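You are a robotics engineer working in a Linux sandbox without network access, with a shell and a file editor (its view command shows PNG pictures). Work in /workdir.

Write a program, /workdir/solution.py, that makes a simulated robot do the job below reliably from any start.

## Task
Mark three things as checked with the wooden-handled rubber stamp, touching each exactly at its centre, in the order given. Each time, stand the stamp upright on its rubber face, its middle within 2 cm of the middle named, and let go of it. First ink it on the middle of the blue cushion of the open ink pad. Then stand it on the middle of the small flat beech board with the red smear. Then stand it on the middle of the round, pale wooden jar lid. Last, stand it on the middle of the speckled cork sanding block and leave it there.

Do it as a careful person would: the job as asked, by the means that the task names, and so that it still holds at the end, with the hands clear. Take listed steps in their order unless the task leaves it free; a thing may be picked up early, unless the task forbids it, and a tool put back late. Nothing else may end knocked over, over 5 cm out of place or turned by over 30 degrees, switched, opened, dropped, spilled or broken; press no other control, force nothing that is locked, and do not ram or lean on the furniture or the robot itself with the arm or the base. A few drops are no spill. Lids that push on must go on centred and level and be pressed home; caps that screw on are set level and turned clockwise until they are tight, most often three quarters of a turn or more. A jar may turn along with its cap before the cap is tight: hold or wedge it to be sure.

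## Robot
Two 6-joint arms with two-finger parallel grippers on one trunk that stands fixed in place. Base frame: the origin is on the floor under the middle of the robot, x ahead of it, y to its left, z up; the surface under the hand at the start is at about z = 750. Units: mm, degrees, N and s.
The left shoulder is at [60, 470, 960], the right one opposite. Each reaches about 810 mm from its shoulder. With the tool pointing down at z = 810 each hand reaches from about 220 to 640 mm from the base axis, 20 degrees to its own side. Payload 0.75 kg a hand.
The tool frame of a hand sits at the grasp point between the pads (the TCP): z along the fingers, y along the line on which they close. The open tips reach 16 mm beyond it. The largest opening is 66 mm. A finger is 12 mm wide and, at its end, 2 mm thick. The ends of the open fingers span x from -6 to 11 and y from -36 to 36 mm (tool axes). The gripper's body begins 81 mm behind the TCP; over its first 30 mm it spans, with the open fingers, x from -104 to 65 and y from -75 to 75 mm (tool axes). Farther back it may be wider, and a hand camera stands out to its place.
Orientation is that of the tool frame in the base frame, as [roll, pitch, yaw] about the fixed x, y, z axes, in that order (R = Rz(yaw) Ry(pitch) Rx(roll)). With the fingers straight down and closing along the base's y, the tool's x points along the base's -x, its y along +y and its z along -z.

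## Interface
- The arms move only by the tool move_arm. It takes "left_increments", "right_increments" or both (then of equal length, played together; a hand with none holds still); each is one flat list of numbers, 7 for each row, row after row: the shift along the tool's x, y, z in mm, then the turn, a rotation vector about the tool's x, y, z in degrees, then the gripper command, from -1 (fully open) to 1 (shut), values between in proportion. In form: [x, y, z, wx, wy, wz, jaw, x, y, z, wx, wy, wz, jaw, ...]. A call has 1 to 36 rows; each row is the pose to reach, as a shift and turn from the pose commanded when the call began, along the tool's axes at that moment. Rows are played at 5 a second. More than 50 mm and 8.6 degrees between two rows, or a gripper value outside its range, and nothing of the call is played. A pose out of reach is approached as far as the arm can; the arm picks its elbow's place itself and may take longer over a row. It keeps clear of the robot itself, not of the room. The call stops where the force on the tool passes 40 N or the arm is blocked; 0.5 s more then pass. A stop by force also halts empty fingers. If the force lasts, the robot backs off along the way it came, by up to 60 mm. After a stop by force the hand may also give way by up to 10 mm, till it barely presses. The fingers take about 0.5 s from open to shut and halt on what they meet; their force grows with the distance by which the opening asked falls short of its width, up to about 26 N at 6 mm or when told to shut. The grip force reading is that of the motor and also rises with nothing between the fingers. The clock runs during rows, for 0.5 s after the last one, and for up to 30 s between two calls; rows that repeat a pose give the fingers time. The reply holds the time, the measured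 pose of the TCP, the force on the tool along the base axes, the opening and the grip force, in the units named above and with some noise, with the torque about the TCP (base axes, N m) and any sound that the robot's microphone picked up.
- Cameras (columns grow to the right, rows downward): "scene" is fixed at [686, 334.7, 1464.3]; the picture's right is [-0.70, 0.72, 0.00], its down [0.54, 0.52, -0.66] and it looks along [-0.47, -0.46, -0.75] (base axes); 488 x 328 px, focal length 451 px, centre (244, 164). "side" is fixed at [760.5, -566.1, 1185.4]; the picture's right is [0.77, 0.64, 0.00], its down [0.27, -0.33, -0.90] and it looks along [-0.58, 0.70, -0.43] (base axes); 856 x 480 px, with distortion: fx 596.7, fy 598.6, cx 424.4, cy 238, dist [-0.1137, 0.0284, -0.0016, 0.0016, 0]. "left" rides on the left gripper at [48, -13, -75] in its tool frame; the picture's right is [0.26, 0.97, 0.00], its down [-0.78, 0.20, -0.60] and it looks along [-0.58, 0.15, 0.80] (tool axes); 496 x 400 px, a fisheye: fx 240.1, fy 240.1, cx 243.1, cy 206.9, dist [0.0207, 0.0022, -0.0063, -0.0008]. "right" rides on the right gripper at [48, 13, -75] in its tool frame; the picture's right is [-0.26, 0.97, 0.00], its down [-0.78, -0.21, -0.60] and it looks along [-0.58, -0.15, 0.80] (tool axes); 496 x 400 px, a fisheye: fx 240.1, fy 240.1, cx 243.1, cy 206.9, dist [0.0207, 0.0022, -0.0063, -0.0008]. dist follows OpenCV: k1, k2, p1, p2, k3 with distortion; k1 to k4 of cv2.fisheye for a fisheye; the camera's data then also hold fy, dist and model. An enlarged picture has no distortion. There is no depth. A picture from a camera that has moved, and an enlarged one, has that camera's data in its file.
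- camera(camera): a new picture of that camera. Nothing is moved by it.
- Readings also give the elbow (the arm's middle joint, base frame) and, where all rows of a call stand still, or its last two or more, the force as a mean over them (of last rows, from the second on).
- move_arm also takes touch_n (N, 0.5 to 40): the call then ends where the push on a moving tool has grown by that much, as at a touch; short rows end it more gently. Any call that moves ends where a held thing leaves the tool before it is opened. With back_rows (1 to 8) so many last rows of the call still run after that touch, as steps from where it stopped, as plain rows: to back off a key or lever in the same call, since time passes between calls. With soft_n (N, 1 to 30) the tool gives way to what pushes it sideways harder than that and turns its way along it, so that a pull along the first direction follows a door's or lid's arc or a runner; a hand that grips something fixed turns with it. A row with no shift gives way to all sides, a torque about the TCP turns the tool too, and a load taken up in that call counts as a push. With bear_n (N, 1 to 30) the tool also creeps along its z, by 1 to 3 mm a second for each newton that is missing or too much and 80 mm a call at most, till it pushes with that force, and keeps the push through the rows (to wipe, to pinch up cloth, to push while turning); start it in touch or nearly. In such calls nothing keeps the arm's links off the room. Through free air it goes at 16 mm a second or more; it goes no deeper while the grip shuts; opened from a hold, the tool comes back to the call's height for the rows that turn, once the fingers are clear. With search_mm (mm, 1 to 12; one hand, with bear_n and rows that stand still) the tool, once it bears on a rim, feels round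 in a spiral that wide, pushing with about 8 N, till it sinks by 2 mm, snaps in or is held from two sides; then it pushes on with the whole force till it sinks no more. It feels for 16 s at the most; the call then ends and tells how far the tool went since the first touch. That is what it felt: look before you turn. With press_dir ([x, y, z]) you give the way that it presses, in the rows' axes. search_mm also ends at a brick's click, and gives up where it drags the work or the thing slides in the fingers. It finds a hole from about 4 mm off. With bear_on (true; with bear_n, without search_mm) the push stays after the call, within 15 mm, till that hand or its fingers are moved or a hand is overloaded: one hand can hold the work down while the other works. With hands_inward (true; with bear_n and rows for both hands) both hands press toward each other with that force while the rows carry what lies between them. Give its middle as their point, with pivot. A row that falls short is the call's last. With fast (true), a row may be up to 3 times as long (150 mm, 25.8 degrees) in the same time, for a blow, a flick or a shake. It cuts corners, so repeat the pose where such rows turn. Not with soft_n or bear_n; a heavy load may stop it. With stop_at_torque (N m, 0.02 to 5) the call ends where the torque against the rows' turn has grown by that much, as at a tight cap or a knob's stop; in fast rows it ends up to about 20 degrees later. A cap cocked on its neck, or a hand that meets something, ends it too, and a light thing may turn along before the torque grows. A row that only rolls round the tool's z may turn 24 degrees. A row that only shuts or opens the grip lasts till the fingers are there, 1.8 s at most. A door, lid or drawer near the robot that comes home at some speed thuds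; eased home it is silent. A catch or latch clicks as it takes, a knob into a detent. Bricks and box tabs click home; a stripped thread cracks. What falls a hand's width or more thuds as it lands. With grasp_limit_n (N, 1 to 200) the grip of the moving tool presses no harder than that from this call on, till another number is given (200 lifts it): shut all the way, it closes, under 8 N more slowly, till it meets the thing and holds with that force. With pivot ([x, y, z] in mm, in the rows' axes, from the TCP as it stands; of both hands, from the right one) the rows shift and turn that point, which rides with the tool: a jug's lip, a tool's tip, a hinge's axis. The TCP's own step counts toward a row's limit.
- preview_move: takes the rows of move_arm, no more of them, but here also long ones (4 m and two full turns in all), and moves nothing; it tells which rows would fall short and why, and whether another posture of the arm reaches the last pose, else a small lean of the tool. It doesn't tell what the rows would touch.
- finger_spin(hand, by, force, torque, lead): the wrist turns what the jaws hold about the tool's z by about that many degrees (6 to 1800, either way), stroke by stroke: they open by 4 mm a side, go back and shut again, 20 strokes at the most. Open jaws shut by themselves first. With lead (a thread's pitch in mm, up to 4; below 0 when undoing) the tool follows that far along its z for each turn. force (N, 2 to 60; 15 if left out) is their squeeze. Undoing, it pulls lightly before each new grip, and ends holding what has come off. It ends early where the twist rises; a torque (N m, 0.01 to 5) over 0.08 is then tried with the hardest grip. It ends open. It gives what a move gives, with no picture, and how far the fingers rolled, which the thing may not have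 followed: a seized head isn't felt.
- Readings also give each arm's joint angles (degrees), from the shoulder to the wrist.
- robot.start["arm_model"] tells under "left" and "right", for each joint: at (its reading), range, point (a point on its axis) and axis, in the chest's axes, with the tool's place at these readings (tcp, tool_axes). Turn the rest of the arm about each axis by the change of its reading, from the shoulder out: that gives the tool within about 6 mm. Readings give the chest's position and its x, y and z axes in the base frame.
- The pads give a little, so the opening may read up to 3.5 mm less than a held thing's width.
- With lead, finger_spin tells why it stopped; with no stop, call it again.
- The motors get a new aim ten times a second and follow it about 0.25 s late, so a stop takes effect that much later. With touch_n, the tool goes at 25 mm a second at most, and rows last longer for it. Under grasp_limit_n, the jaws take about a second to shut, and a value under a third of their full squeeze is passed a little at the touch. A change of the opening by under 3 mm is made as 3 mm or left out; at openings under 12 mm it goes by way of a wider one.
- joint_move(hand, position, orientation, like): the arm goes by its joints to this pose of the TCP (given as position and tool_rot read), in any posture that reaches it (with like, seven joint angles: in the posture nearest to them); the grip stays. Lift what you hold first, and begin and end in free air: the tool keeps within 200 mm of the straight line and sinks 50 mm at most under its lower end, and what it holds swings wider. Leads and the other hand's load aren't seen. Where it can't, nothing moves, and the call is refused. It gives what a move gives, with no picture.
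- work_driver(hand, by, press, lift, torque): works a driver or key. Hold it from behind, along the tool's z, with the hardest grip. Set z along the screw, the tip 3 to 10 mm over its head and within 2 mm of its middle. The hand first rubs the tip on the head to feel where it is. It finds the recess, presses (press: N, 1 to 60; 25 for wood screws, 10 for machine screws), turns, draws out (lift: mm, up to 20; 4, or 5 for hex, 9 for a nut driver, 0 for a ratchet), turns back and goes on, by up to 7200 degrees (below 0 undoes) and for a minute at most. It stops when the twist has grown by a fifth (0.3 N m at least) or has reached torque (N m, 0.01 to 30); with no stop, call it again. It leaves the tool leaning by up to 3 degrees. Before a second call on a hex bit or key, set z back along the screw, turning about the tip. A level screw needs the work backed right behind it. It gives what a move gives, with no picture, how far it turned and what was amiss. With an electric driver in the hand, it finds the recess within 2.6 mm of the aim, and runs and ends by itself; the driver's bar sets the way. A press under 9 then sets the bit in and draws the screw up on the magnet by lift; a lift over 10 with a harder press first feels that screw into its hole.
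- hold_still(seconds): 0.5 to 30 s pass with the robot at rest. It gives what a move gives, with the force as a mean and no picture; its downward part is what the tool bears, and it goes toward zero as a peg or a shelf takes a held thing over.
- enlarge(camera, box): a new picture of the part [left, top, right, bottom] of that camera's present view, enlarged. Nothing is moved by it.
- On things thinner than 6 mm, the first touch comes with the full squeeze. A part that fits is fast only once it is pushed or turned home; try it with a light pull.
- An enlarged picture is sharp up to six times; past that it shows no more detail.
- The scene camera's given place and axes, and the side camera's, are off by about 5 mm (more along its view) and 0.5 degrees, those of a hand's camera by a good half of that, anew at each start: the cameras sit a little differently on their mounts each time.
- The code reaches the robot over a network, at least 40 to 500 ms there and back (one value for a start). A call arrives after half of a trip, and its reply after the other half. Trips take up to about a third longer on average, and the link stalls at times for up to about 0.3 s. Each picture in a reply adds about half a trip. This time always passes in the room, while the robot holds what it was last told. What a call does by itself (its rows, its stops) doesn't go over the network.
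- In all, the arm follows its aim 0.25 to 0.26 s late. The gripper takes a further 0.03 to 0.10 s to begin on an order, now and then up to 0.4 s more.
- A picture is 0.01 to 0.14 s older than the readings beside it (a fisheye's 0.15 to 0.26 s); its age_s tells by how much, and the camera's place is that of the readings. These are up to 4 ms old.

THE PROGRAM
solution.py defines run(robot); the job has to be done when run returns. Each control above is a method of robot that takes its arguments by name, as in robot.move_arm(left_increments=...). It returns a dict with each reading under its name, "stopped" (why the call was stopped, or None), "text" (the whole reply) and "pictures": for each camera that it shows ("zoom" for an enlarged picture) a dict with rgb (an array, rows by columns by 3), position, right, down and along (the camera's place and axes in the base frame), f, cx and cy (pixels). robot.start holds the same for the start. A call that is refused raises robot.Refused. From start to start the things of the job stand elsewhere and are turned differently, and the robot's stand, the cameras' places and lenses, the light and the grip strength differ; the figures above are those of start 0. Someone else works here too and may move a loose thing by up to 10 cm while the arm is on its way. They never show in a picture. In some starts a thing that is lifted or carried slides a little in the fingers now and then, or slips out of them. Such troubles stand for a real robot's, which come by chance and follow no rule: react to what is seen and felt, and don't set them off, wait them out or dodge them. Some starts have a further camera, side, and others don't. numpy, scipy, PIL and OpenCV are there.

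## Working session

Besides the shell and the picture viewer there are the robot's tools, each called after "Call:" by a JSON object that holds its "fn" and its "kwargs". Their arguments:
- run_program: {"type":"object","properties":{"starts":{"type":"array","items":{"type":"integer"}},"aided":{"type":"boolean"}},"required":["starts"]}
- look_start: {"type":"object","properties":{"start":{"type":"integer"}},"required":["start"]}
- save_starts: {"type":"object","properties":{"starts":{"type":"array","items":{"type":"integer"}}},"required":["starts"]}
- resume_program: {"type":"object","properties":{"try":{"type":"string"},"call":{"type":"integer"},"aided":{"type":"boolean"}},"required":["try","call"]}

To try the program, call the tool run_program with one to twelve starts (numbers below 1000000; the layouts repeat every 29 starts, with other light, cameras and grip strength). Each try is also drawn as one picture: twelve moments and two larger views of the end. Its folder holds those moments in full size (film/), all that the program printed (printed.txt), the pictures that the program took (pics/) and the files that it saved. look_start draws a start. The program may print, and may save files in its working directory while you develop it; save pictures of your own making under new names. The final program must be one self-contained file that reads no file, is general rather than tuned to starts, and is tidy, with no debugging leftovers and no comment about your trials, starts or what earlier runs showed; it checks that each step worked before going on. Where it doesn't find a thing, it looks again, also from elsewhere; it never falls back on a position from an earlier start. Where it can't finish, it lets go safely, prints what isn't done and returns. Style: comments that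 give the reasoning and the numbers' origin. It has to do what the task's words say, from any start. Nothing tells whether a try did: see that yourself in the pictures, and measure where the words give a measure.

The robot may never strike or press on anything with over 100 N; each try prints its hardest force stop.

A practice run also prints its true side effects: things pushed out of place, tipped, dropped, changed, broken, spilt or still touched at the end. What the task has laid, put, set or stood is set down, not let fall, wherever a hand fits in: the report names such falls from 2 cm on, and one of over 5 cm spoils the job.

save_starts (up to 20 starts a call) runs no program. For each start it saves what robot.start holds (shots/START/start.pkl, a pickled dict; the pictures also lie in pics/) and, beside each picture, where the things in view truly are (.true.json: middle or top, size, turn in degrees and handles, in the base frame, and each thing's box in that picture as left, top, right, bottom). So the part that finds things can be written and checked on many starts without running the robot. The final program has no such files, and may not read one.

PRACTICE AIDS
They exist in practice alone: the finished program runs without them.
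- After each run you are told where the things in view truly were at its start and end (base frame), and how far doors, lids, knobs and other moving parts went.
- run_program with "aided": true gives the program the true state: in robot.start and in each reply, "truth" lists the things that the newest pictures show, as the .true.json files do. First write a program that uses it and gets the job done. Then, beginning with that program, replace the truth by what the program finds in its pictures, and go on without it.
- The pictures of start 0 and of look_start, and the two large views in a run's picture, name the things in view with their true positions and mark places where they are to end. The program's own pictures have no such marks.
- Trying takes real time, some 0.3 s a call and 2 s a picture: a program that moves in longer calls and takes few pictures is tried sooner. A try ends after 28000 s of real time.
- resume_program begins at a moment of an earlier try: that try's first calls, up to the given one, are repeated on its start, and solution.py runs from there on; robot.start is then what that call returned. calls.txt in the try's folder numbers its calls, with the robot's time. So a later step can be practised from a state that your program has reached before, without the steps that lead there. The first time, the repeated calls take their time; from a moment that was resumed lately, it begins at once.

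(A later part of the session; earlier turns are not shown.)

View /workdir/dev/v.png

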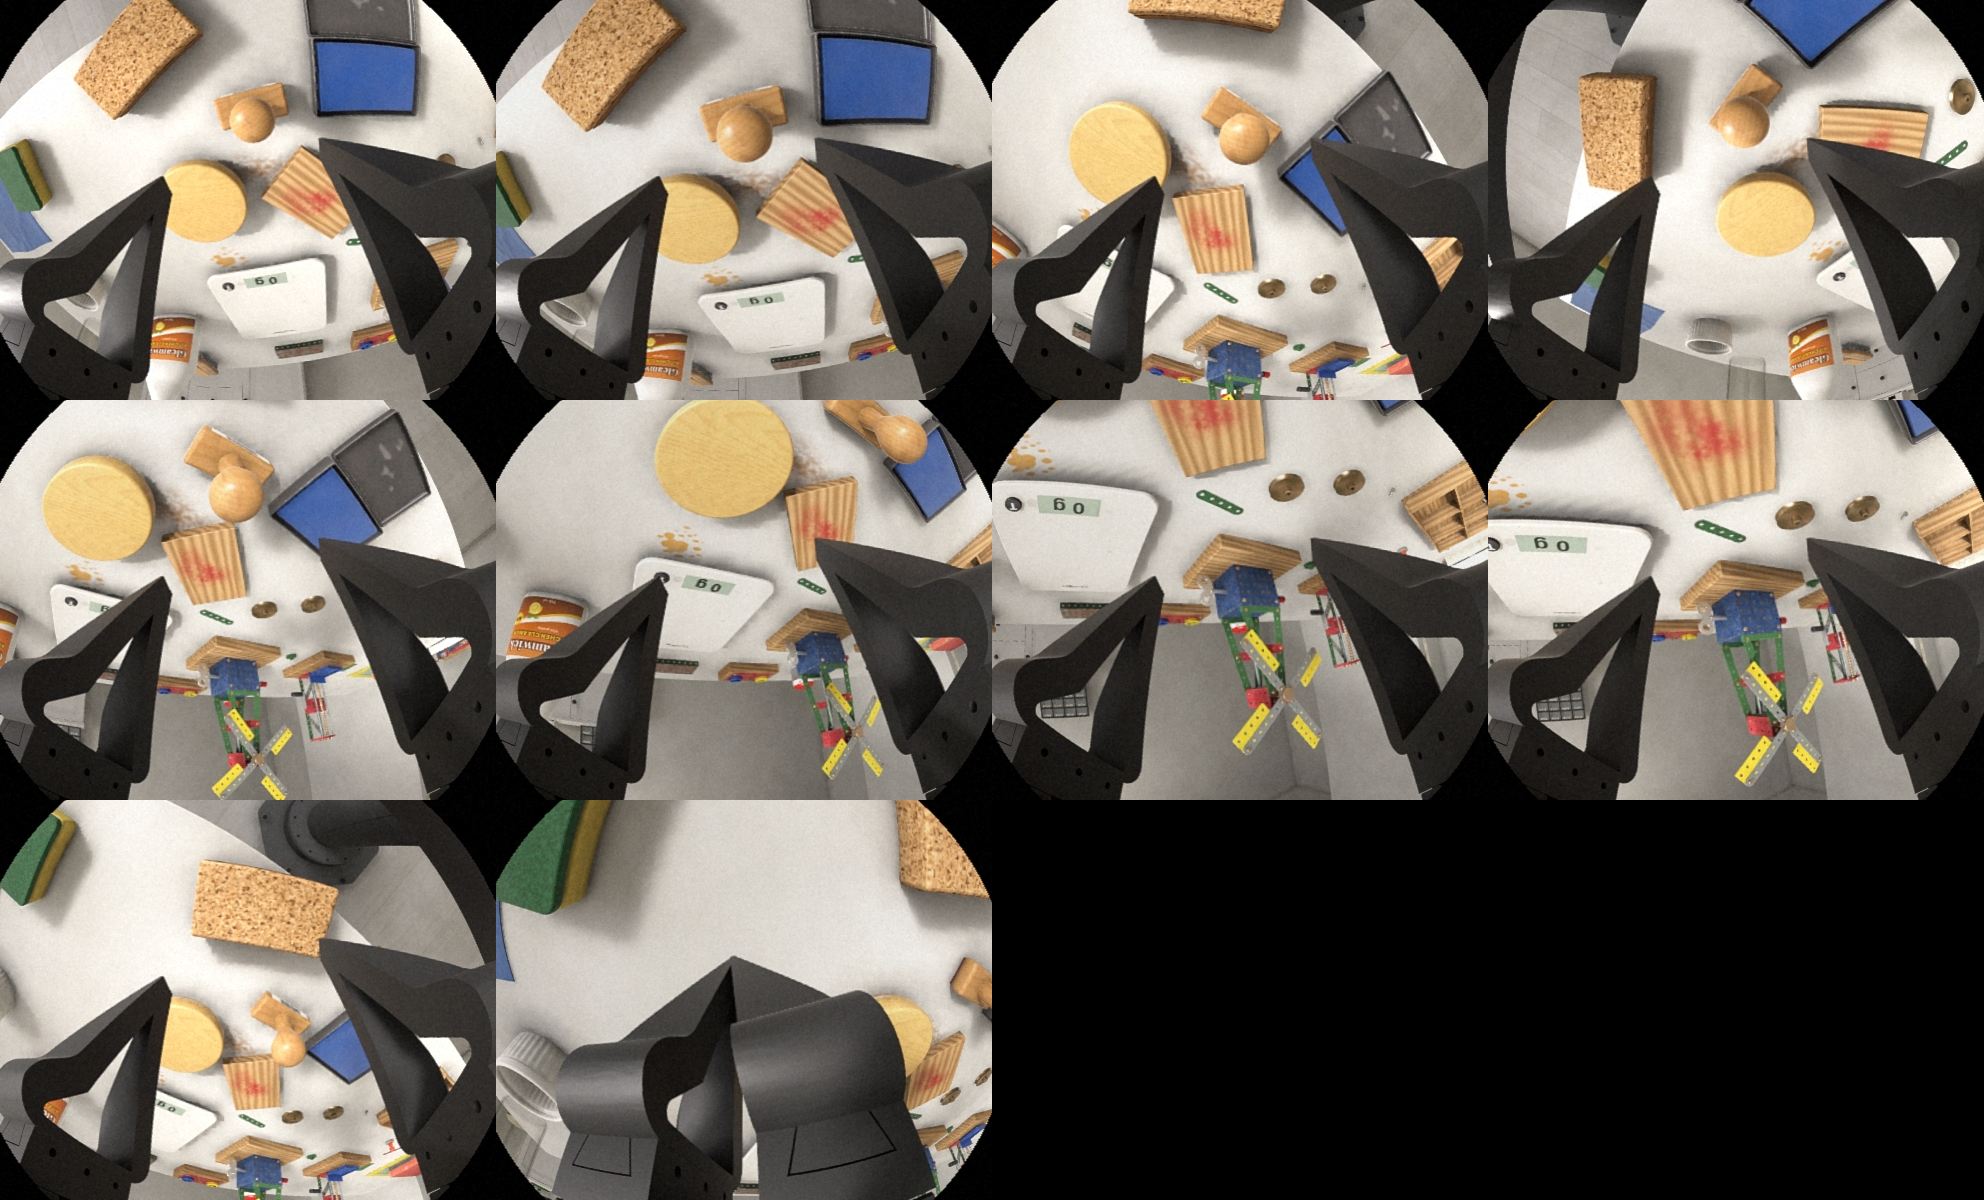

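```bash
cd /workdir; cat > dev/kin.py <<'E'
import numpy as np
from scipy.spatial.transform import Rotation as Rot
def tool_R(az,tilt):
    return (Rot.from_euler('z',az,degrees=True)*Rot.from_euler('y',-tilt,degrees=True)).as_matrix()@np.diag([-1.,1,-1])
class Chain:
    def __init__(s,start,h):
        m=start['arm_model'][h]; c=np.array(start['chest position']); A=np.array(start['chest axes']).T
        s.j=[i for i,a in enumerate(m['axis']) if np.linalg.norm(a)>.5]
        s.at=np.array(m['at'])[s.j]; s.pt=np.array(m['point'])[s.j]@A.T+c
        ax=np.array(m['axis'])[s.j]@A.T; s.ax=ax/np.linalg.norm(ax,axis=1)[:,None]
        s.tcp=A@np.array(m['tcp'])+c; s.R=Rot.from_matrix(A@np.array(m['tool_axes']).T).as_matrix()
    def fk(s,q):
        R=np.eye(3); t=np.zeros(3); P=[];A=[]
        for a,p,d in zip(s.ax,s.pt,q-s.at):
            P.append(R@p+t);A.append(R@a)
            r=Rot.from_rotvec(a*np.radians(d)).as_matrix()
            t=t+R@(p-r@p); R=R@r
        p=R@s.tcp+t; A=np.array(A)
        return p,R@s.R,np.vstack([np.cross(A,p-np.array(P)).T,A.T])
    def ik(s,p,R,q):
        q=np.array(q,float)
        for _ in range(30):
            p0,R0,J=s.fk(q)
            e=np.r_[p-p0,Rot.from_matrix(R@R0.T).as_rotvec()]
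            q+=np.degrees(np.linalg.solve(J,e))
        return q
E
python3 - <<'E'
import sys,re,pickle; sys.path.insert(0,'dev')
from kin import *
np.set_printoptions(precision=2,suppress=True,linewidth=200)
st=pickle.load(open('shots/0/start.pkl','rb')); ch=Chain(st,'right')
prev=None
for l in open('runs/004_start0/printed.txt'):
    if not re.match('(go|wait)',l): continue
    a=[np.array([float(x) for x in m.replace(',',' ').split()]) for m in re.findall(r'\[([^\]]*)\]',l)]
    cmd,err,rot,F,q=a
    if cmd[1]>300: continue
    q=q[ch.j]; p,R,J=ch.fk(q)
    Rc=Rot.from_rotvec(-rot,degrees=True).as_matrix()@R
    qc=ch.ik(p-err,Rc,q)
    tau=J.T[:,:3]@F/1000
    print(l[:4],cmd,'fkerr',p-(cmd+err),'dq',(q-prev) if prev is not None else None,'e',qc-q, 'tau',tau[:3]); prev=q
E
python3 - <<'E'
import pickle
for s in range(40):
    d=pickle.load(open(f'shots/{s}/start.pkl','rb'))
    print(s,[(c,p['rgb'].shape[:2],p['f'],p.get('model'),p['cx'],p['cy']) for c,p in d['pictures'].items()])
E
```

```text
go   [396. -32. 900.] fkerr [-0.23 -0.3  -0.12] dq None e [ 0.07 -0.18  0.74  0.07 -1.13  0.06] tau [-0.15  4.14  7.68]
wait [396. -32. 900.] fkerr [-0.06 -0.14  0.37] dq [ 0.   0.1 -0.3  0.   0.   0. ] e [ 0.07 -0.43  1.22  0.07 -1.37  0.06] tau [-0.5   2.54  5.51]
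wait [396. -32. 900.] fkerr [-0.06 -0.14  0.37] dq [0. 0. 0. 0. 0. 0.] e [ 0.07 -0.43  1.22  0.07 -1.37  0.06] tau [-0.03  2.62  5.66]
go   [396. -32. 860.] fkerr [ 0.15 -0.34 -0.4 ] dq [ 0.   1.6  3.8  0.  -5.8  0. ] e [ 0.04 -0.15  1.79  0.06 -1.73  0.03] tau [-0.44 -3.62 -3.19]
wait [396. -32. 860.] fkerr [ 0.15 -0.34 -0.2 ] dq [0. 0. 0. 0. 0. 0.] e [ 0.06 -0.09  1.64  0.   -1.56  0.06] tau [-0.33 -4.13 -3.38]
wait [396. -32. 860.] fkerr [ 0.15 -0.34 -0.2 ] dq [0. 0. 0. 0. 0. 0.] e [ 0.06 -0.09  1.64  0.   -1.56  0.06] tau [-0.58 -4.2  -3.57]
go   [396. -32. 863.] fkerr [ 0.15 -0.24 -0.2 ] dq [0. 0. 0. 0. 0. 0.] e [ 0.05 -0.3   1.47  0.06 -1.24  0.03] tau [-0.38 -0.81  0.97]
go   [396. -32. 866.] fkerr [ 0.01 -0.26 -0.3 ] dq [0.  0.  0.  0.  0.3 0. ] e [ 0.07 -0.47  1.21  0.03 -1.1   0.06] tau [-0.07  0.34  1.66]
go   [396. -32. 869.] fkerr [ 0.26  0.03 -0.28] dq [0.  0.  0.  0.  0.4 0. ] e [ 0.06 -0.49  0.66  0.05 -0.89  0.05] tau [0.21 2.69 5.2 ]
go   [396. -32. 872.] fkerr [ 0.42  0.   -0.27] dq [0.  0.  0.  0.  0.3 0. ] e [ 0.03 -0.67  0.42  0.08 -0.83  0.02] tau [-0.31  3.13  5.08]
go   [396. -32. 875.] fkerr [ 0.06 -0.4  -0.6 ] dq [ 0.   0.  -0.3  0.   0.6  0. ] e [ 0.05 -0.93  0.69  0.04 -1.11  0.04] tau [-0.49  3.86  6.18]
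go   [396. -32. 872.] fkerr [-0.12 -0.18 -0.28] dq [ 0.   0.  -0.3  0.  -0.1  0. ] e [ 0.06 -0.76  1.19  0.09 -1.37  0.04] tau [-0.13 -2.5  -3.27]
go   [396. -32. 869.] fkerr [ 0.01 -0.15 -0.3 ] dq [ 0.   0.   0.   0.  -0.3  0. ] e [ 0.09 -0.58  1.44 -0.01 -1.5   0.09] tau [-0.07 -3.79 -4.35]
go   [396. -32. 866.] fkerr [ 0.24  0.04 -0.34] dq [ 0.   0.   0.2  0.  -0.5  0. ] e [ 0.07 -0.37  1.43  0.03 -1.42  0.06] tau [ 0.41 -3.65 -3.81]
go   [396. -32. 863.] fkerr [-0.16 -0.34 -0.37] dq [ 0.   0.   0.2  0.  -0.3  0. ] e [ 0.07 -0.31  1.71  0.04 -1.62  0.06] tau [-0.66 -3.21 -2.7 ]
go   [396. -32. 860.] fkerr [-0.18 -0.47 -0.23] dq [ 0.   0.   0.4  0.  -0.5  0. ] e [ 0.06 -0.14  1.56  0.06 -1.49  0.05] tau [-0.52 -3.56 -3.16]
go   [399. -32. 860.] fkerr [ 0.01 -0.19 -0.29] dq [0.  0.4 0.  0.  0.  0. ] e [-0.17  0.01  0.52  0.01 -1.03 -0.17] tau [0.36 3.31 7.12]
go   [402. -32. 860.] fkerr [-0.5  -0.09 -0.44] dq [-0.2  0.5 -0.7  0.   0.3 -0.1] e [-0.16 -0.08  0.49 -0.01 -1.04 -0.35] tau [0.14 3.05 7.25]
go   [405. -32. 860.] fkerr [ 0.14 -0.18  0.02] dq [-0.3  0.4 -1.   0.   0.5 -0.3] e [-0.19  0.05  0.39  0.07 -1.02 -0.3 ] tau [-0.07  3.44  7.59]
go   [408. -32. 860.] fkerr [-0.07 -0.02 -0.32] dq [-0.2  0.5 -0.9  0.   0.4 -0.2] e [-0.2   0.09  0.33  0.08 -1.   -0.32] tau [0.35 3.61 7.59]
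go   [408. -29. 860.] fkerr [-0.03  0.12  0.45] dq [ 0.   0.7 -1.4  0.   0.7  0. ] e [ 0.02  0.    0.42 -0.   -1.06 -0.08] tau [-0.33  3.83  7.72]
go   [408. -26. 860.] fkerr [-0.62  0.41  0.41] dq [ 0.1  0.7 -1.4  0.   0.7  0. ] e [ 0.15  0.03  0.45  0.07 -1.05  0.04] tau [0.04 3.86 7.83]
go   [408. -23. 860.] fkerr [-0.39 -0.05 -0.55] dq [ 0.2  0.8 -1.3  0.   0.6  0.1] e [ 0.09  0.03  0.4   0.07 -1.01  0.08] tau [-0.51  4.34  7.84]
go   [408. -20. 860.] fkerr [0.16 0.03 0.04] dq [ 0.1  0.9 -1.7  0.   0.7  0.2] e [ 0.16 -0.19  0.7  -0.01 -1.14  0.17] tau [0.16 4.18 7.97]
go   [396. -32. 900.] fkerr [-0.4   0.2  -0.63] dq [  0.3  -3.8   3.5   0.    2.  -49.5] e [ 0.11 -2.94  1.97  0.06 -1.24 -0.2 ] tau [-0.12 -1.49 -6.79]
wait [396. -32. 900.] fkerr [-0.3   0.3  -0.53] dq [0. 0. 0. 0. 0. 0.] e [ 0.14 -2.97  1.99 -0.01 -1.3  -0.06] tau [-0.39 -1.7  -7.  ]
go   [396. -32. 900.] fkerr [0.04 0.19 0.01] dq [ 0.1 -0.8  1.3  0.  -0.6 89.4] e [-0.02 -2.15  0.55  0.07 -0.62  0.47] tau [-0.44 -2.93 -8.03]
wait [396. -32. 900.] fkerr [-0.21 -0.14 -0.39] dq [0.  0.  0.1 0.  0.  0.1] e [-0.02 -2.15  0.54  0.07 -0.6   0.37] tau [ 0.02 -2.57 -7.87]
go   [396. -32. 900.] fkerr [-0.39  0.33  0.01] dq [  0.7 -17.4  33.8  -1.9 -41.2 -87.6] e [-0.2  -2.    0.96  0.03 -1.31 -0.41] tau [ 1.12 -0.22 -5.66]
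wait [396. -32. 900.] fkerr [-0.34  0.17  0.5 ] dq [ 0.  -0.1  0.1  0.  -0.1 -0.1] e [-0.22 -2.    0.96  0.05 -1.31 -0.44] tau [ 0.51  0.03 -5.43]
go   [ 480. -110.  900.] fkerr [-0.62  0.23 -0.43] dq [-12.2  -0.7   0.2   1.2  -0.1  -3.1] e [-0.26 -1.03  0.46  0.31 -1.13 -0.41] tau [-0.46  3.3   4.8 ]
wait [ 480. -110.  900.] fkerr [-0.24 -0.46 -0.45] dq [-0.1  0.  -0.1  0.   0.1  0. ] e [-0.24 -1.05  0.61  0.3  -1.25 -0.38] tau [0.57 3.17 5.09]
go   [511.  16. 900.] fkerr [-0.17  0.2  -0.2 ] dq [  6.8  13.8 -20.6  -2.5  -8.7   3.3] e [-0.03  0.26 -0.13  0.05 -1.27  0.03] tau [-0.63  0.75  4.95]
wait [511.  16. 900.] fkerr [ 0.06  0.11 -0.41] dq [ 0.   0.1 -0.1 -0.1 -0.1  0.1] e [-0.03  0.15  0.08  0.04 -1.37  0.04] tau [-0.68  0.66  5.23]
go   [511.  16. 850.] fkerr [-0.13  0.26  0.19] dq [ 0.   3.8  1.8 -0.5 -6.6  0.5] e [-0.03  0.27  0.89 -0.04 -1.31  0.21] tau [ 0.8  -4.64 -4.  ]
wait [511.  16. 850.] fkerr [-0.17 -0.12  0.11] dq [ 0.   0.   0.2 -0.1 -0.1  0.1] e [-0.04  0.25  0.71 -0.   -1.1   0.17] tau [ 0.2  -3.65 -3.64]
go   [ 330. -120.  900.] fkerr [-0.27  0.31  0.18] dq [  4.7 -23.2  24.6   3.4  39.9  -2.8] e [-0.01 -1.67  0.82  0.48 -0.7  -0.2 ] tau [ 0.04 -0.08 -5.4 ]
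wait [ 330. -120.  900.] fkerr [-0.41  0.85  0.08] dq [ 0.  -0.1  0.1  0.3  0.   0. ] e [ 0.02 -1.53  0.67  0.24 -0.74 -0.17] tau [-0.41  0.55 -4.8 ]
go   [ 430. -230.  800.] fkerr [ 0.18 -0.15 -0.17] dq [-19.2   7.1   6.6   0.1 -15.3   0.4] e [-0.27  0.87  0.01  0.07 -0.79  0.09] tau [ 0.29 -2.08 -0.72]
wait [ 430. -230.  800.] fkerr [0.17 0.64 0.33] dq [ 0.   0.   0.   0.  -0.1  0. ] e [-0.22  0.79  0.03  0.18 -0.79 -0.03] tau [ 0.12 -1.54  0.11]
go   [ 430. -230.  780.] fkerr [0.01 0.46 0.3 ] dq [ 0.   2.3  0.   0.  -2.4  0. ] e [-0.22  0.88  0.43  0.14 -1.14 -0.01] tau [-0.07 -2.49 -2.1 ]
go   [ 430. -230.  777.] fkerr [-0.28 -0.45 -0.08] dq [-0.1  0.4  0.2  0.  -0.6  0. ] e [-0.18  0.86  0.34  0.1  -0.9   0.05] tau [ 0.52 -2.94 -3.09]
go   [ 430. -230.  774.] fkerr [-0.33 -0.45 -0.07] dq [ 0.   0.4  0.   0.  -0.3  0. ] e [-0.19  0.81  0.42  0.14 -1.06  0.01] tau [-0.06 -2.73 -2.36]
go   [ 430. -230.  771.] fkerr [-0.12 -0.37 -0.25] dq [ 0.   0.4  0.   0.  -0.4  0. ] e [-0.2   0.84  0.38  0.15 -1.06  0.  ] tau [ 0.44 -3.11 -2.8 ]
go   [ 430. -230.  768.] fkerr [-0.22 -0.41 -0.34] dq [ 0.   0.4  0.   0.  -0.4  0. ] e [-0.2   0.82  0.43  0.15 -1.08  0.01] tau [ 0.2  -2.75 -2.14]
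go   [ 430. -230.  765.] fkerr [0.44 0.12 0.46] dq [ 0.   0.3  0.1  0.  -0.6  0. ] e [-0.17  0.89  0.17  0.11 -0.75 -0.04] tau [ 0.45 -3.05 -2.92]
go   [ 430. -230.  762.] fkerr [0.52 0.09 0.1 ] dq [ 0.   0.5  0.   0.  -0.4  0. ] e [-0.19  0.81  0.2   0.15 -0.84 -0.1 ] tau [ 0.55 -2.56 -2.04]
go   [ 430. -230.  759.] fkerr [0.16 0.02 0.18] dq [ 0.   0.3  0.   0.  -0.2  0. ] e [-0.15  0.85  0.27  0.07 -1.04 -0.  ] tau [ 0.36 -3.19 -2.45]
go   [ 430. -230.  756.] fkerr [0.16 0.32 0.01] dq [ 0.   0.1  0.   0.  -0.2  0. ] e [-0.14  1.18  0.24  0.15 -1.25 -0.05] tau [ 0.38 -4.39 -2.69]
go   [ 430. -230.  753.] fkerr [-0.53 -0.07 -0.17] dq [0.  0.  0.1 0.  0.  0. ] e [-0.14  1.54  0.25  0.15 -1.62 -0.04] tau [ 0.08 -6.73 -2.87]
go   [ 430. -230.  750.] fkerr [-0.33  0.12 -0.07] dq [ 0.   0.   0.   0.  -0.1  0. ] e [-0.13  1.91  0.26  0.15 -2.   -0.04] tau [ 0.53 -7.33 -0.26]
go   [ 430. -230.  800.] fkerr [-0.49 -0.28 -0.15] dq [ 0.  -2.8  0.   0.   5.3  0. ] e [-0.16 -1.53 -0.22  0.14 -0.47 -0.05] tau [0.4  3.62 1.67]
go   [ 430. -230.  790.] fkerr [-0.45 -0.25 -0.33] dq [ 0.   0.   0.   0.  -0.7  0. ] e [-0.12 -0.28 -0.08  0.02 -1.08  0.07] tau [0.28 1.66 2.33]
go   [ 430. -230.  750.] fkerr [-0.47 -0.1  -0.45] dq [ 0.   0.1  0.   0.  -0.9  0. ] e [-0.1   4.68  0.21  0.   -5.62  0.11] tau [0.07 1.02 1.55]
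wait [ 430. -230.  750.] fkerr [-0.47  0.1  -0.45] dq [0. 0. 0. 0. 0. 0.] e [-0.08  4.7   0.18  0.   -5.6   0.13] tau [0.24 0.39 0.96]
go   [ 430. -230.  800.] fkerr [-0.67  0.03 -0.46] dq [ 0.  -4.1 -1.4  0.   7.2  0. ] e [-0.09  2.57  1.08  0.06 -5.94 -0.02] tau [0.15 4.28 2.99]
0 [('scene', (328, 488), 450.6, None, 244.0, 164.0), ('right', (400, 496), 240.1, 'fisheye', 243.1, 206.9), ('left', (400, 496), 240.1, 'fisheye', 243.1, 206.9), ('side', (480, 856), 596.7, 'radial', 424.4, 238.0)]
1 [('scene', (328, 488), 450.6, None, 244.0, 164.0), ('right', (400, 496), 240.1, 'fisheye', 243.1, 206.9), ('left', (400, 496), 240.1, 'fisheye', 243.1, 206.9), ('side', (480, 856), 596.8, 'radial', 424.4, 238.0)]
2 [('scene', (328, 488), 450.6, None, 244.0, 164.0), ('right', (400, 496), 240.1, 'fisheye', 243.1, 206.9), ('left', (400, 496), 240.1, 'fisheye', 243.1, 206.9), ('side', (480, 856), 587.3, 'radial', 424.4, 238.0)]
3 [('scene', (328, 488), 450.6, None, 244.0, 164.0), ('right', (400, 496), 240.1, 'fisheye', 243.1, 206.9), ('left', (400, 496), 240.1, 'fisheye', 243.1, 206.9), ('side', (480, 856), 596.8, 'radial', 424.4, 238.0)]
4 [('scene', (328, 488), 450.6, None, 244.0, 164.0), ('right', (400, 496), 240.1, 'fisheye', 243.1, 206.9), ('left', (400, 496), 240.1, 'fisheye', 243.1, 206.9), ('side', (480, 856), 558.6, 'radial', 424.4, 238.0)]
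5 [('scene', (328, 488), 440.8, None, 244.0, 164.0), ('right', (400, 496), 240.1, 'fisheye', 243.1, 206.9), ('left', (400, 496), 240.1, 'fisheye', 243.1, 206.9), ('side', (480, 856), 596.8, 'radial', 424.4, 238.0)]
6 [('scene', (328, 488), 412.1, None, 244.0, 164.0), ('right', (400, 496), 240.1, 'fisheye', 243.1, 206.9), ('left', (400, 496), 240.1, 'fisheye', 243.1, 206.9), ('side', (480, 856), 596.8, 'radial', 424.4, 238.0)]
7 [('scene', (328, 488), 433.4, None, 244.0, 164.0), ('right', (400, 496), 240.1, 'fisheye', 243.1, 206.9), ('left', (400, 496), 240.1, 'fisheye', 243.1, 206.9), ('side', (480, 856), 596.8, 'radial', 424.4, 238.0)]
8 [('scene', (328, 488), 399.4, None, 244.0, 164.0), ('right', (400, 496), 240.1, 'fisheye', 243.1, 206.9), ('left', (400, 496), 240.1, 'fisheye', 243.1, 206.9), ('side', (480, 856), 565.9, 'radial', 424.4, 238.0)]
9 [('scene', (328, 488), 396.0, None, 244.0, 164.0), ('right', (400, 496), 240.1, 'fisheye', 243.1, 206.9), ('left', (400, 496), 240.1, 'fisheye', 243.1, 206.9), ('side', (480, 856), 596.8, 'radial', 424.4, 238.0)]
10 [('scene', (328, 488), 450.6, None, 244.0, 164.0), ('right', (400, 496), 240.1, 'fisheye', 243.1, 206.9), ('left', (400, 496), 240.1, 'fisheye', 243.1, 206.9), ('side', (480, 856), 596.8, 'radial', 424.4, 238.0)]
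11 [('scene', (328, 488), 450.6, None, 244.0, 164.0), ('right', (400, 496), 240.1, 'fisheye', 243.1, 206.9), ('left', (400, 496), 240.1, 'fisheye', 243.1, 206.9), ('side', (480, 856), 596.8, 'radial', 424.4, 238.0)]
12 [('scene', (328, 488), 430.4, None, 244.0, 164.0), ('right', (400, 496), 240.1, 'fisheye', 243.1, 206.9), ('left', (400, 496), 240.1, 'fisheye', 243.1, 206.9), ('side', (480, 856), 596.8, 'radial', 424.4, 238.0)]
13 [('scene', (328, 488), 407.5, None, 244.0, 164.0), ('right', (400, 496), 240.1, 'fisheye', 243.1, 206.9), ('left', (400, 496), 240.1, 'fisheye', 243.1, 206.9), ('side', (480, 856), 596.8, 'radial', 424.4, 238.0)]
14 [('scene', (328, 488), 450.6, None, 244.0, 164.0), ('right', (400, 496), 240.1, 'fisheye', 243.1, 206.9), ('left', (400, 496), 240.1, 'fisheye', 243.1, 206.9), ('side', (480, 856), 596.8, 'radial', 424.4, 238.0)]
15 [('scene', (328, 488), 450.6, None, 244.0, 164.0), ('right', (400, 496), 240.1, 'fisheye', 243.1, 206.9), ('left', (400, 496), 240.1, 'fisheye', 243.1, 206.9), ('side', (480, 856), 596.8, 'radial', 424.4, 238.0)]
16 [('scene', (328, 488), 429.2, None, 244.0, 164.0), ('right', (400, 496), 240.1, 'fisheye', 243.1, 206.9), ('left', (400, 496), 240.1, 'fisheye', 243.1, 206.9), ('side', (480, 856), 596.8, 'radial', 424.4, 238.0)]
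17 [('scene', (328, 488), 376.0, None, 244.0, 164.0), ('right', (400, 496), 240.1, 'fisheye', 243.1, 206.9), ('left', (400, 496), 240.1, 'fisheye', 243.1, 206.9), ('side', (480, 856), 596.8, 'radial', 424.4, 238.0)]
18 [('scene', (328, 488), 361.7, None, 244.0, 164.0), ('right', (400, 496), 240.1, 'fisheye', 243.1, 206.9), ('left', (400, 496), 240.1, 'fisheye', 243.1, 206.9), ('side', (480, 856), 596.8, 'radial', 424.4, 238.0)]
19 [('scene', (328, 488), 432.4, None, 244.0, 164.0), ('right', (400, 496), 240.1, 'fisheye', 243.1, 206.9), ('left', (400, 496), 240.1, 'fisheye', 243.1, 206.9), ('side', (480, 856), 596.8, 'radial', 424.4, 238.0)]
20 [('scene', (328, 488), 439.6, None, 244.0, 164.0), ('right', (400, 496), 240.1, 'fisheye', 243.1, 206.9), ('left', (400, 496), 240.1, 'fisheye', 243.1, 206.9), ('side', (480, 856), 596.8, 'radial', 424.4, 238.0)]
21 [('scene', (328, 488), 447.1, None, 244.0, 164.0), ('right', (400, 496), 240.1, 'fisheye', 243.1, 206.9), ('left', (400, 496), 240.1, 'fisheye', 243.1, 206.9), ('side', (480, 856), 596.8, 'radial', 424.4, 238.0)]
22 [('scene', (328, 488), 450.6, None, 244.0, 164.0), ('right', (400, 496), 240.1, 'fisheye', 243.1, 206.9), ('left', (400, 496), 240.1, 'fisheye', 243.1, 206.9), ('side', (480, 856), 596.8, 'radial', 424.4, 238.0)]
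23 [('scene', (328, 488), 446.0, None, 244.0, 164.0), ('right', (400, 496), 240.1, 'fisheye', 243.1, 206.9), ('left', (400, 496), 240.1, 'fisheye', 243.1, 206.9), ('side', (480, 856), 559.7, 'radial', 424.4, 238.0)]
24 [('scene', (328, 488), 401.7, None, 244.0, 164.0), ('right', (400, 496), 240.1, 'fisheye', 243.1, 206.9), ('left', (400, 496), 240.1, 'fisheye', 243.1, 206.9), ('side', (480, 856), 596.8, 'radial', 424.4, 238.0)]
25 [('scene', (328, 488), 450.6, None, 244.0, 164.0), ('right', (400, 496), 240.1, 'fisheye', 243.1, 206.9), ('left', (400, 496), 240.1, 'fisheye', 243.1, 206.9), ('side', (480, 856), 596.8, 'radial', 424.4, 238.0)]
26 [('scene', (328, 488), 383.1, None, 244.0, 164.0), ('right', (400, 496), 240.1, 'fisheye', 243.1, 206.9), ('left', (400, 496), 240.1, 'fisheye', 243.1, 206.9), ('side', (480, 856), 596.8, 'radial', 424.4, 238.0)]
27 [('scene', (328, 488), 382.7, None, 244.0, 164.0), ('right', (400, 496), 240.1, 'fisheye', 243.1, 206.9), ('left', (400, 496), 240.1, 'fisheye', 243.1, 206.9), ('side', (480, 856), 596.8, 'radial', 424.4, 238.0)]
28 [('scene', (328, 488), 363.1, None, 244.0, 164.0), ('right', (400, 496), 240.1, 'fisheye', 243.1, 206.9), ('left', (400, 496), 240.1, 'fisheye', 243.1, 206.9), ('side', (480, 856), 596.8, 'radial', 424.4, 238.0)]
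29 [('scene', (328, 488), 450.6, None, 244.0, 164.0), ('right', (400, 496), 240.1, 'fisheye', 243.1, 206.9), ('left', (400, 496), 240.1, 'fisheye', 243.1, 206.9), ('side', (480, 856), 596.8, 'radial', 424.4, 238.0)]
30 [('scene', (328, 488), 433.1, None, 244.0, 164.0), ('right', (400, 496), 240.1, 'fisheye', 243.1, 206.9), ('left', (400, 496), 240.1, 'fisheye', 243.1, 206.9), ('side', (480, 856), 596.8, 'radial', 424.4, 238.0)]
31 [('scene', (328, 488), 387.9, None, 244.0, 164.0), ('right', (400, 496), 240.1, 'fisheye', 243.1, 206.9), ('left', (400, 496), 240.1, 'fisheye', 243.1, 206.9), ('side', (480, 856), 596.8, 'radial', 424.4, 238.0)]
32 [('scene', (328, 488), 427.5, None, 244.0, 164.0), ('right', (400, 496), 240.1, 'fisheye', 243.1, 206.9), ('left', (400, 496), 240.1, 'fisheye', 243.1, 206.9), ('side', (480, 856), 596.8, 'radial', 424.4, 238.0)]
33 [('scene', (328, 488), 422.9, None, 244.0, 164.0), ('right', (400, 496), 240.1, 'fisheye', 243.1, 206.9), ('left', (400, 496), 240.1, 'fisheye', 243.1, 206.9), ('side', (480, 856), 596.8, 'radial', 424.4, 238.0)]
34 [('scene', (328, 488), 405.1, None, 244.0, 164.0), ('right', (400, 496), 240.1, 'fisheye', 243.1, 206.9), ('left', (400, 496), 240.1, 'fisheye', 243.1, 206.9), ('side', (480, 856), 588.0, 'radial', 424.4, 238.0)]
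35 [('scene', (328, 488), 450.6, None, 244.0, 164.0), ('right', (400, 496), 240.1, 'fisheye', 243.1, 206.9), ('left', (400, 496), 240.1, 'fisheye', 243.1, 206.9), ('side', (480, 856), 577.4, 'radial', 424.4, 238.0)]
36 [('scene', (328, 488), 450.6, None, 244.0, 164.0), ('right', (400, 496), 240.1, 'fisheye', 243.1, 206.9), ('left', (400, 496), 240.1, 'fisheye', 243.1, 206.9), ('side', (480, 856), 596.8, 'radial', 424.4, 238.0)]
37 [('scene', (328, 488), 404.9, None, 244.0, 164.0), ('right', (400, 496), 240.1, 'fisheye', 243.1, 206.9), ('left', (400, 496), 240.1, 'fisheye', 243.1, 206.9), ('side', (480, 856), 596.8, 'radial', 424.4, 238.0)]
38 [('scene', (328, 488), 407.7, None, 244.0, 164.0), ('right', (400, 496), 240.1, 'fisheye', 243.1, 206.9), ('left', (400, 496), 240.1, 'fisheye', 243.1, 206.9), ('side', (480, 856), 596.8, 'radial', 424.4, 238.0)]
39 [('scene', (328, 488), 450.6, None, 244.0, 164.0), ('right', (400, 496), 240.1, 'fisheye', 243.1, 206.9), ('left', (400, 496), 240.1, 'fisheye', 243.1, 206.9), ('side', (480, 856), 596.8, 'radial', 424.4, 238.0)]
```

```bash
cd /workdir; cat > dev/motion.py <<'E'
import numpy as np
from scipy.spatial.transform import Rotation as Rot

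UP = np.array([0.0, 0.0, 1.0])
OPEN, SHUT = -1.0, 1.0

def wrap(angle, period=360.0):
    return (angle + period / 2) % period - period / 2

def tool_axes(azimuth, lean):
    return Rot.from_euler("ZY", [azimuth, -lean], degrees=True).as_matrix() @ np.diag([-1.0, 1.0, -1.0])

class Chain:
    def __init__(self, start, side):
        model = start["arm_model"][side]
        origin, axes = np.array(start["chest position"]), np.array(start["chest axes"]).T
        self.used = [i for i, a in enumerate(model["axis"]) if np.linalg.norm(a) > 0.5]
        self.at = np.array(model["at"])[self.used]
        self.range = np.array(model["range"])[self.used]
        self.points = np.array(model["point"])[self.used] @ axes.T + origin
        self.axes = np.array(model["axis"])[self.used] @ axes.T
        self.axes /= np.linalg.norm(self.axes, axis=1, keepdims=True)
        self.tcp = axes @ np.array(model["tcp"]) + origin
        self.tool = Rot.from_matrix(axes @ np.array(model["tool_axes"]).T).as_matrix()
        self.shoulder, elbow, wrist = self.points[1], self.points[2], self.points[4]
        self.span = np.linalg.norm(elbow - self.shoulder) + np.linalg.norm(wrist - elbow)
        self.hand = np.linalg.norm(self.tcp - wrist)

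    def forward(self, joints):
        turn, shift, points, axes = np.eye(3), np.zeros(3), [], []
        steps = Rot.from_rotvec(self.axes * (joints - self.at)[:, None], degrees=True).as_matrix()
        for step, point, axis in zip(steps, self.points, self.axes):
            points.append(turn @ point + shift)
            axes.append(turn @ axis)
            shift = shift + turn @ (point - step @ point)
            turn = turn @ step
        tcp, axes = turn @ self.tcp + shift, np.array(axes)
        return tcp, turn @ self.tool, np.vstack([np.cross(axes, tcp - np.array(points)).T, axes.T])

    def inverse(self, position, axes, guess):
        joints = np.array(guess, float)
        for _ in range(20):
            tcp, tool, jacobian = self.forward(joints)
            error = np.r_[position - tcp, Rot.from_matrix(axes @ tool.T).as_rotvec()]
            step = np.degrees(np.linalg.solve(jacobian, error))
            joints += step / max(1.0, np.abs(step).max() / 15)
            if np.abs(step).max() < 0.005:
                break
        return joints

class Arm:
    def __init__(self, robot, side):
        self.robot, self.side = robot, side
        self.chain = Chain(robot.start, side)
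        self.jaw = OPEN
        self.lag = np.zeros((2, 6))
        self.read(robot.start)
        self.command = (self.position, self.axes)
        self.offset = np.zeros(6)
        self.azimuth = np.degrees(np.arctan2(-self.axes[0, 1], self.axes[1, 1]))
        self.lean = 0.0
        self.aim = self.position

    def read(self, reply):
        self.reply = reply
        self.position = np.array(reply[self.side + "_position"])
        self.axes = Rot.from_euler("xyz", reply[self.side + "_tool_rot"], degrees=True).as_matrix()
        self.force = np.array(reply[self.side + "_contact_force"])
        self.width = reply[self.side + "_grip_width"]
        self.joints = self.chain.inverse(self.position, self.axes, np.array(reply[self.side + "_joint angles"])[self.chain.used])

    def play(self, poses, **options):
        for first in range(0, len(poses), 36):
            origin, axes = self.command
            rows = []
            for position, tool in poses[first:first + 36]:
                rows += [*(axes.T @ (position - origin)), *Rot.from_matrix(axes.T @ tool).as_rotvec(degrees=True), self.jaw]
            reply = self.robot.move_arm(**{self.side + "_increments": [float(v) for v in rows]}, **options)
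            self.read(reply)
            if reply["stopped"]:
                print('STOPPED', reply["stopped"])
                self.offset = self.lag.mean(axis=0)
                self.command = self.chain.forward(self.joints + self.offset)[:2]
                return False
            self.command = (position, tool)
        return True

    def move(self, position, azimuth=None, lean=None, step=20.0, learn=True):
        position = np.array(position, float)
        azimuth = self.azimuth if azimuth is None else azimuth
        lean = self.lean if lean is None else lean
        begin, before = self.position, self.joints
        count = int(max(np.linalg.norm(position - begin) / step, np.hypot(azimuth - self.azimuth, lean - self.lean) / 5)) + 1
        joints, anchor, way, offset, poses = before, before.copy(), np.zeros(6), self.offset.copy(), []
        turned = before.copy()
        for share in np.arange(1, count + 1) / count:
            joints = self.chain.inverse(begin + share * (position - begin),
                tool_axes(self.azimuth + share * (azimuth - self.azimuth), self.lean + share * (lean - self.lean)), joints)
            moving = np.abs(joints - anchor) > 0.08
            new = np.where(moving, np.sign(joints - anchor), way)
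            turned = np.where(new != way, anchor, turned)
            way = new
            anchor = np.where(moving, joints, anchor)
            offset = np.where(way > 0, self.lag[1], np.where(way < 0, self.lag[0], offset))
            poses.append(self.chain.forward(joints + offset)[:2])
        poses.append(poses[-1])
        self.aim, self.azimuth, self.lean, self.offset = position, azimuth, lean, offset
        if not self.play(poses):
            return False
        if learn:
            lag = joints + offset - self.joints
            for j in np.flatnonzero((way != 0)):
                if (self.joints[j] - turned[j]) * way[j] > 0.15 or abs(joints[j]-self.joints[j])>0.15:
                    self.lag[int(way[j] > 0), j] = lag[j]
        return True

    def settle(self, position, azimuth=None, lean=None, step=20.0, tolerance=1.5):
        errs=[]
        for _ in range(4):
            if not self.move(position, azimuth, lean, step):
                return False
            errs.append(np.round(self.position-self.aim,1).tolist())
            if np.linalg.norm(self.position - self.aim) < tolerance:
                break
        print('  settle',self.side,np.round(self.aim),errs,'F',self.force,'lag',np.round(self.lag[:,[1,2,4]],1).tolist())
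        return True

    def grip(self, jaw):
        self.jaw = jaw
        return self.play([self.command] * 3)

    def strain(self, position, azimuth, lean):
        wrist = position - self.chain.hand * tool_axes(azimuth, lean)[:, 2]
        return np.linalg.norm(wrist - self.chain.shoulder) / self.chain.span

    def bearing(self, position):
        d = position - self.chain.shoulder
        return np.degrees(np.arctan2(d[1], d[0]))

def plan_leg(arm, source, goal, turn, slack):
    """turn: wanted change of the stamp's yaw (mod 180), slack: allowed deviation"""
    offsets = np.arange(-90, 91, 5.0)
    best = (np.inf,)
    for lean in np.arange(0, 61, 5.0):
        costs = []
        for point in (source, goal):
            az = arm.bearing(point) + offsets
            r = np.radians(az); l = np.radians(lean)
            z = np.stack([np.cos(r) * np.sin(l), np.sin(r) * np.sin(l), np.full(len(r), -np.cos(l))], 1)
            wrist = point + 30 * UP - arm.chain.hand * z
            strain = np.linalg.norm(wrist - arm.chain.shoulder, axis=1) / arm.chain.span
            cost = (np.maximum(strain - 0.86, 0) / 0.04) ** 2 + (offsets / 60) ** 2 + np.where(strain > 0.975, 1e3, 0) + np.maximum(np.abs(az)-90,0)/5
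            costs.append((az, cost))
        (a0, c0), (a1, c1) = costs
        miss = np.abs(wrap(a1[None] - a0[:, None] - turn, 180))
        total = c0[:, None] + c1[None] + (lean / 22) ** 2 + (miss / slack) ** 2
        i, j = np.unravel_index(np.argmin(total), total.shape)
        if total[i, j] < best[0]:
            best = (total[i, j], lean, a0[i], a1[j], miss[i, j])
    return best
E
cat > dev/aided.py <<'E'

import pickle
TOPS={'ink pad':764,'beech base board':762,'lid':775,'sanding block':780}
def run(robot):
    np.set_printoptions(precision=1,suppress=True,linewidth=200)
    T={}; log=[]
    def upd(r):
        for t in r.get('truth',[]):
            if t['name']=='ink pad' and 'top' not in t: continue
            if t['name'] in TOPS or t['name']=='rubber stamp':
                c=np.array(t.get('top',t.get('centre')))
                if t['name'] in T and t['name']!='rubber stamp' and np.linalg.norm(T[t['name']]['c']-c)>3: print('MOVED',t['name'],T[t['name']]['c'],c)
                T[t['name']]=dict(t,c=c)
    upd(robot.start)
    arms={s:Arm(robot,s) for s in('left','right')}
    def pic(cam,tag,arm=None,**kw):
        r=robot.camera(camera=cam); upd(r)
        log.append(dict(tag=tag,cam=cam,pic=r['pictures'][cam],truth={k:dict(v) for k,v in T.items()},
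            seen=[t['name'] for t in r.get('truth',[])],
            hand=None if arm is None else dict(side=arm.side,p=arm.position,R=arm.axes,width=arm.width),**kw))
        s=T['rubber stamp']; print('  pic',cam,tag,'stamp',s['c'],s['yaw'],s.get('tilt'),s.get('handles'),'tcp',None if arm is None else arm.position)
    def park(a):
        sg=1 if a.side=='left' else -1
        if a.position[2]<930: a.move([*a.position[:2],940],step=25)
        a.move([340,sg*380,1000],0,0,step=40)
    for a in arms.values():
        sg=1 if a.side=='left' else -1
        a.settle([330,sg*150,1000],-sg*20,0,step=40)
    for a in arms.values(): pic(a.side,'survey',a)
    for a in arms.values(): park(a)
    for c in('scene','side'): pic(c,'survey')
    cur=None
    for name in TOPS:
        s=T['rubber stamp']; src=np.array(s['handles'][0]); t=T[name]
        goal=np.r_[t['c'][:2],TOPS[name]+61]
        slack={'ink pad':10,'sanding block':60}.get(name,1e3)
        plans={k:plan_leg(a,src,goal,t['yaw']-s['yaw'],slack) for k,a in arms.items()}
        k=min(plans,key=lambda k:plans[k][0]+(0 if k==cur else 1)); a=arms[k]
        print(name,plans,k); _,lean,az0,az1,_=plans[k]
        if cur and cur!=k: park(arms[cur])
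        cur=k
        z=tool_axes(az0,lean)[:,2]
        a.move(src-100*z+30*UP,az0,lean,step=35)
        a.settle(src-100*z); pic(k,'far',a,target=name)
        src=np.array(T['rubber stamp']['handles'][0])
        a.settle(src-48*z); pic(k,'near',a,target=name)
        src=np.array(T['rubber stamp']['handles'][0])
        a.settle(src+3*z,step=12); pic(k,'around',a,target=name)
        a.grip(SHUT); print('width',a.width,a.reply[k+'_grasp_force']); pic(k,'shut',a,target=name)
        hold=a.position[2]-(T['rubber stamp']['foot_top_z'][0])
        zc=780+hold+20
        a.move([*a.position[:2],zc],step=12); print('lift',a.position-a.aim,a.width)
        goal=np.r_[T[name]['c'][:2],zc]
        back=np.array([np.cos(np.radians(az1)),np.sin(np.radians(az1)),0])
        a.move(goal-70*back+10*UP,az1,step=20); print('carry',a.position-a.aim,a.width); pic(k,'standoff',a,target=name)
        goal=np.r_[T[name]['c'][:2],zc]
        a.move(goal); 
        goal[2]=TOPS[name]+hold+18
        a.settle(goal); pic(k,'over',a,target=name)
        if np.linalg.norm(T[name]['c'][:2]-goal[:2])>4:
            goal[:2]=T[name]['c'][:2]; a.move([*a.position[:2],zc]); a.move([*goal[:2],zc]); a.settle(goal)
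        a.move([*goal[:2],goal[2]-8],step=5)
        for i in range(8):
            z0=a.position[2]
            p,R=a.command
            a.play([(p-3*UP,R)]*2)
            print('   down',a.position-goal,a.force,a.width, 'expected contact at -18')
            if z0-a.position[2]<1.0 and i>0: break
        pic(k,'down',a,target=name)
        a.grip(OPEN); print('open',a.position-goal); 
        z=tool_axes(az1,lean)[:,2]
        a.move(a.position-60*z,step=15); pic(k,'left',a,target=name)
        pic('scene','placed'); pic('side','placed')
        print('PLACED',name,T['rubber stamp']['c'][:2]-T[name]['c'][:2],T['rubber stamp']['foot_top_z'],T['rubber stamp']['tilt'],wrap(T['rubber stamp']['yaw']-T[name]['yaw'],180))
    park(arms[cur])
    pickle.dump(log,open('log.pkl','wb'))
E
cat dev/motion.py dev/aided.py > solution.py
```

```text
(no output)
```

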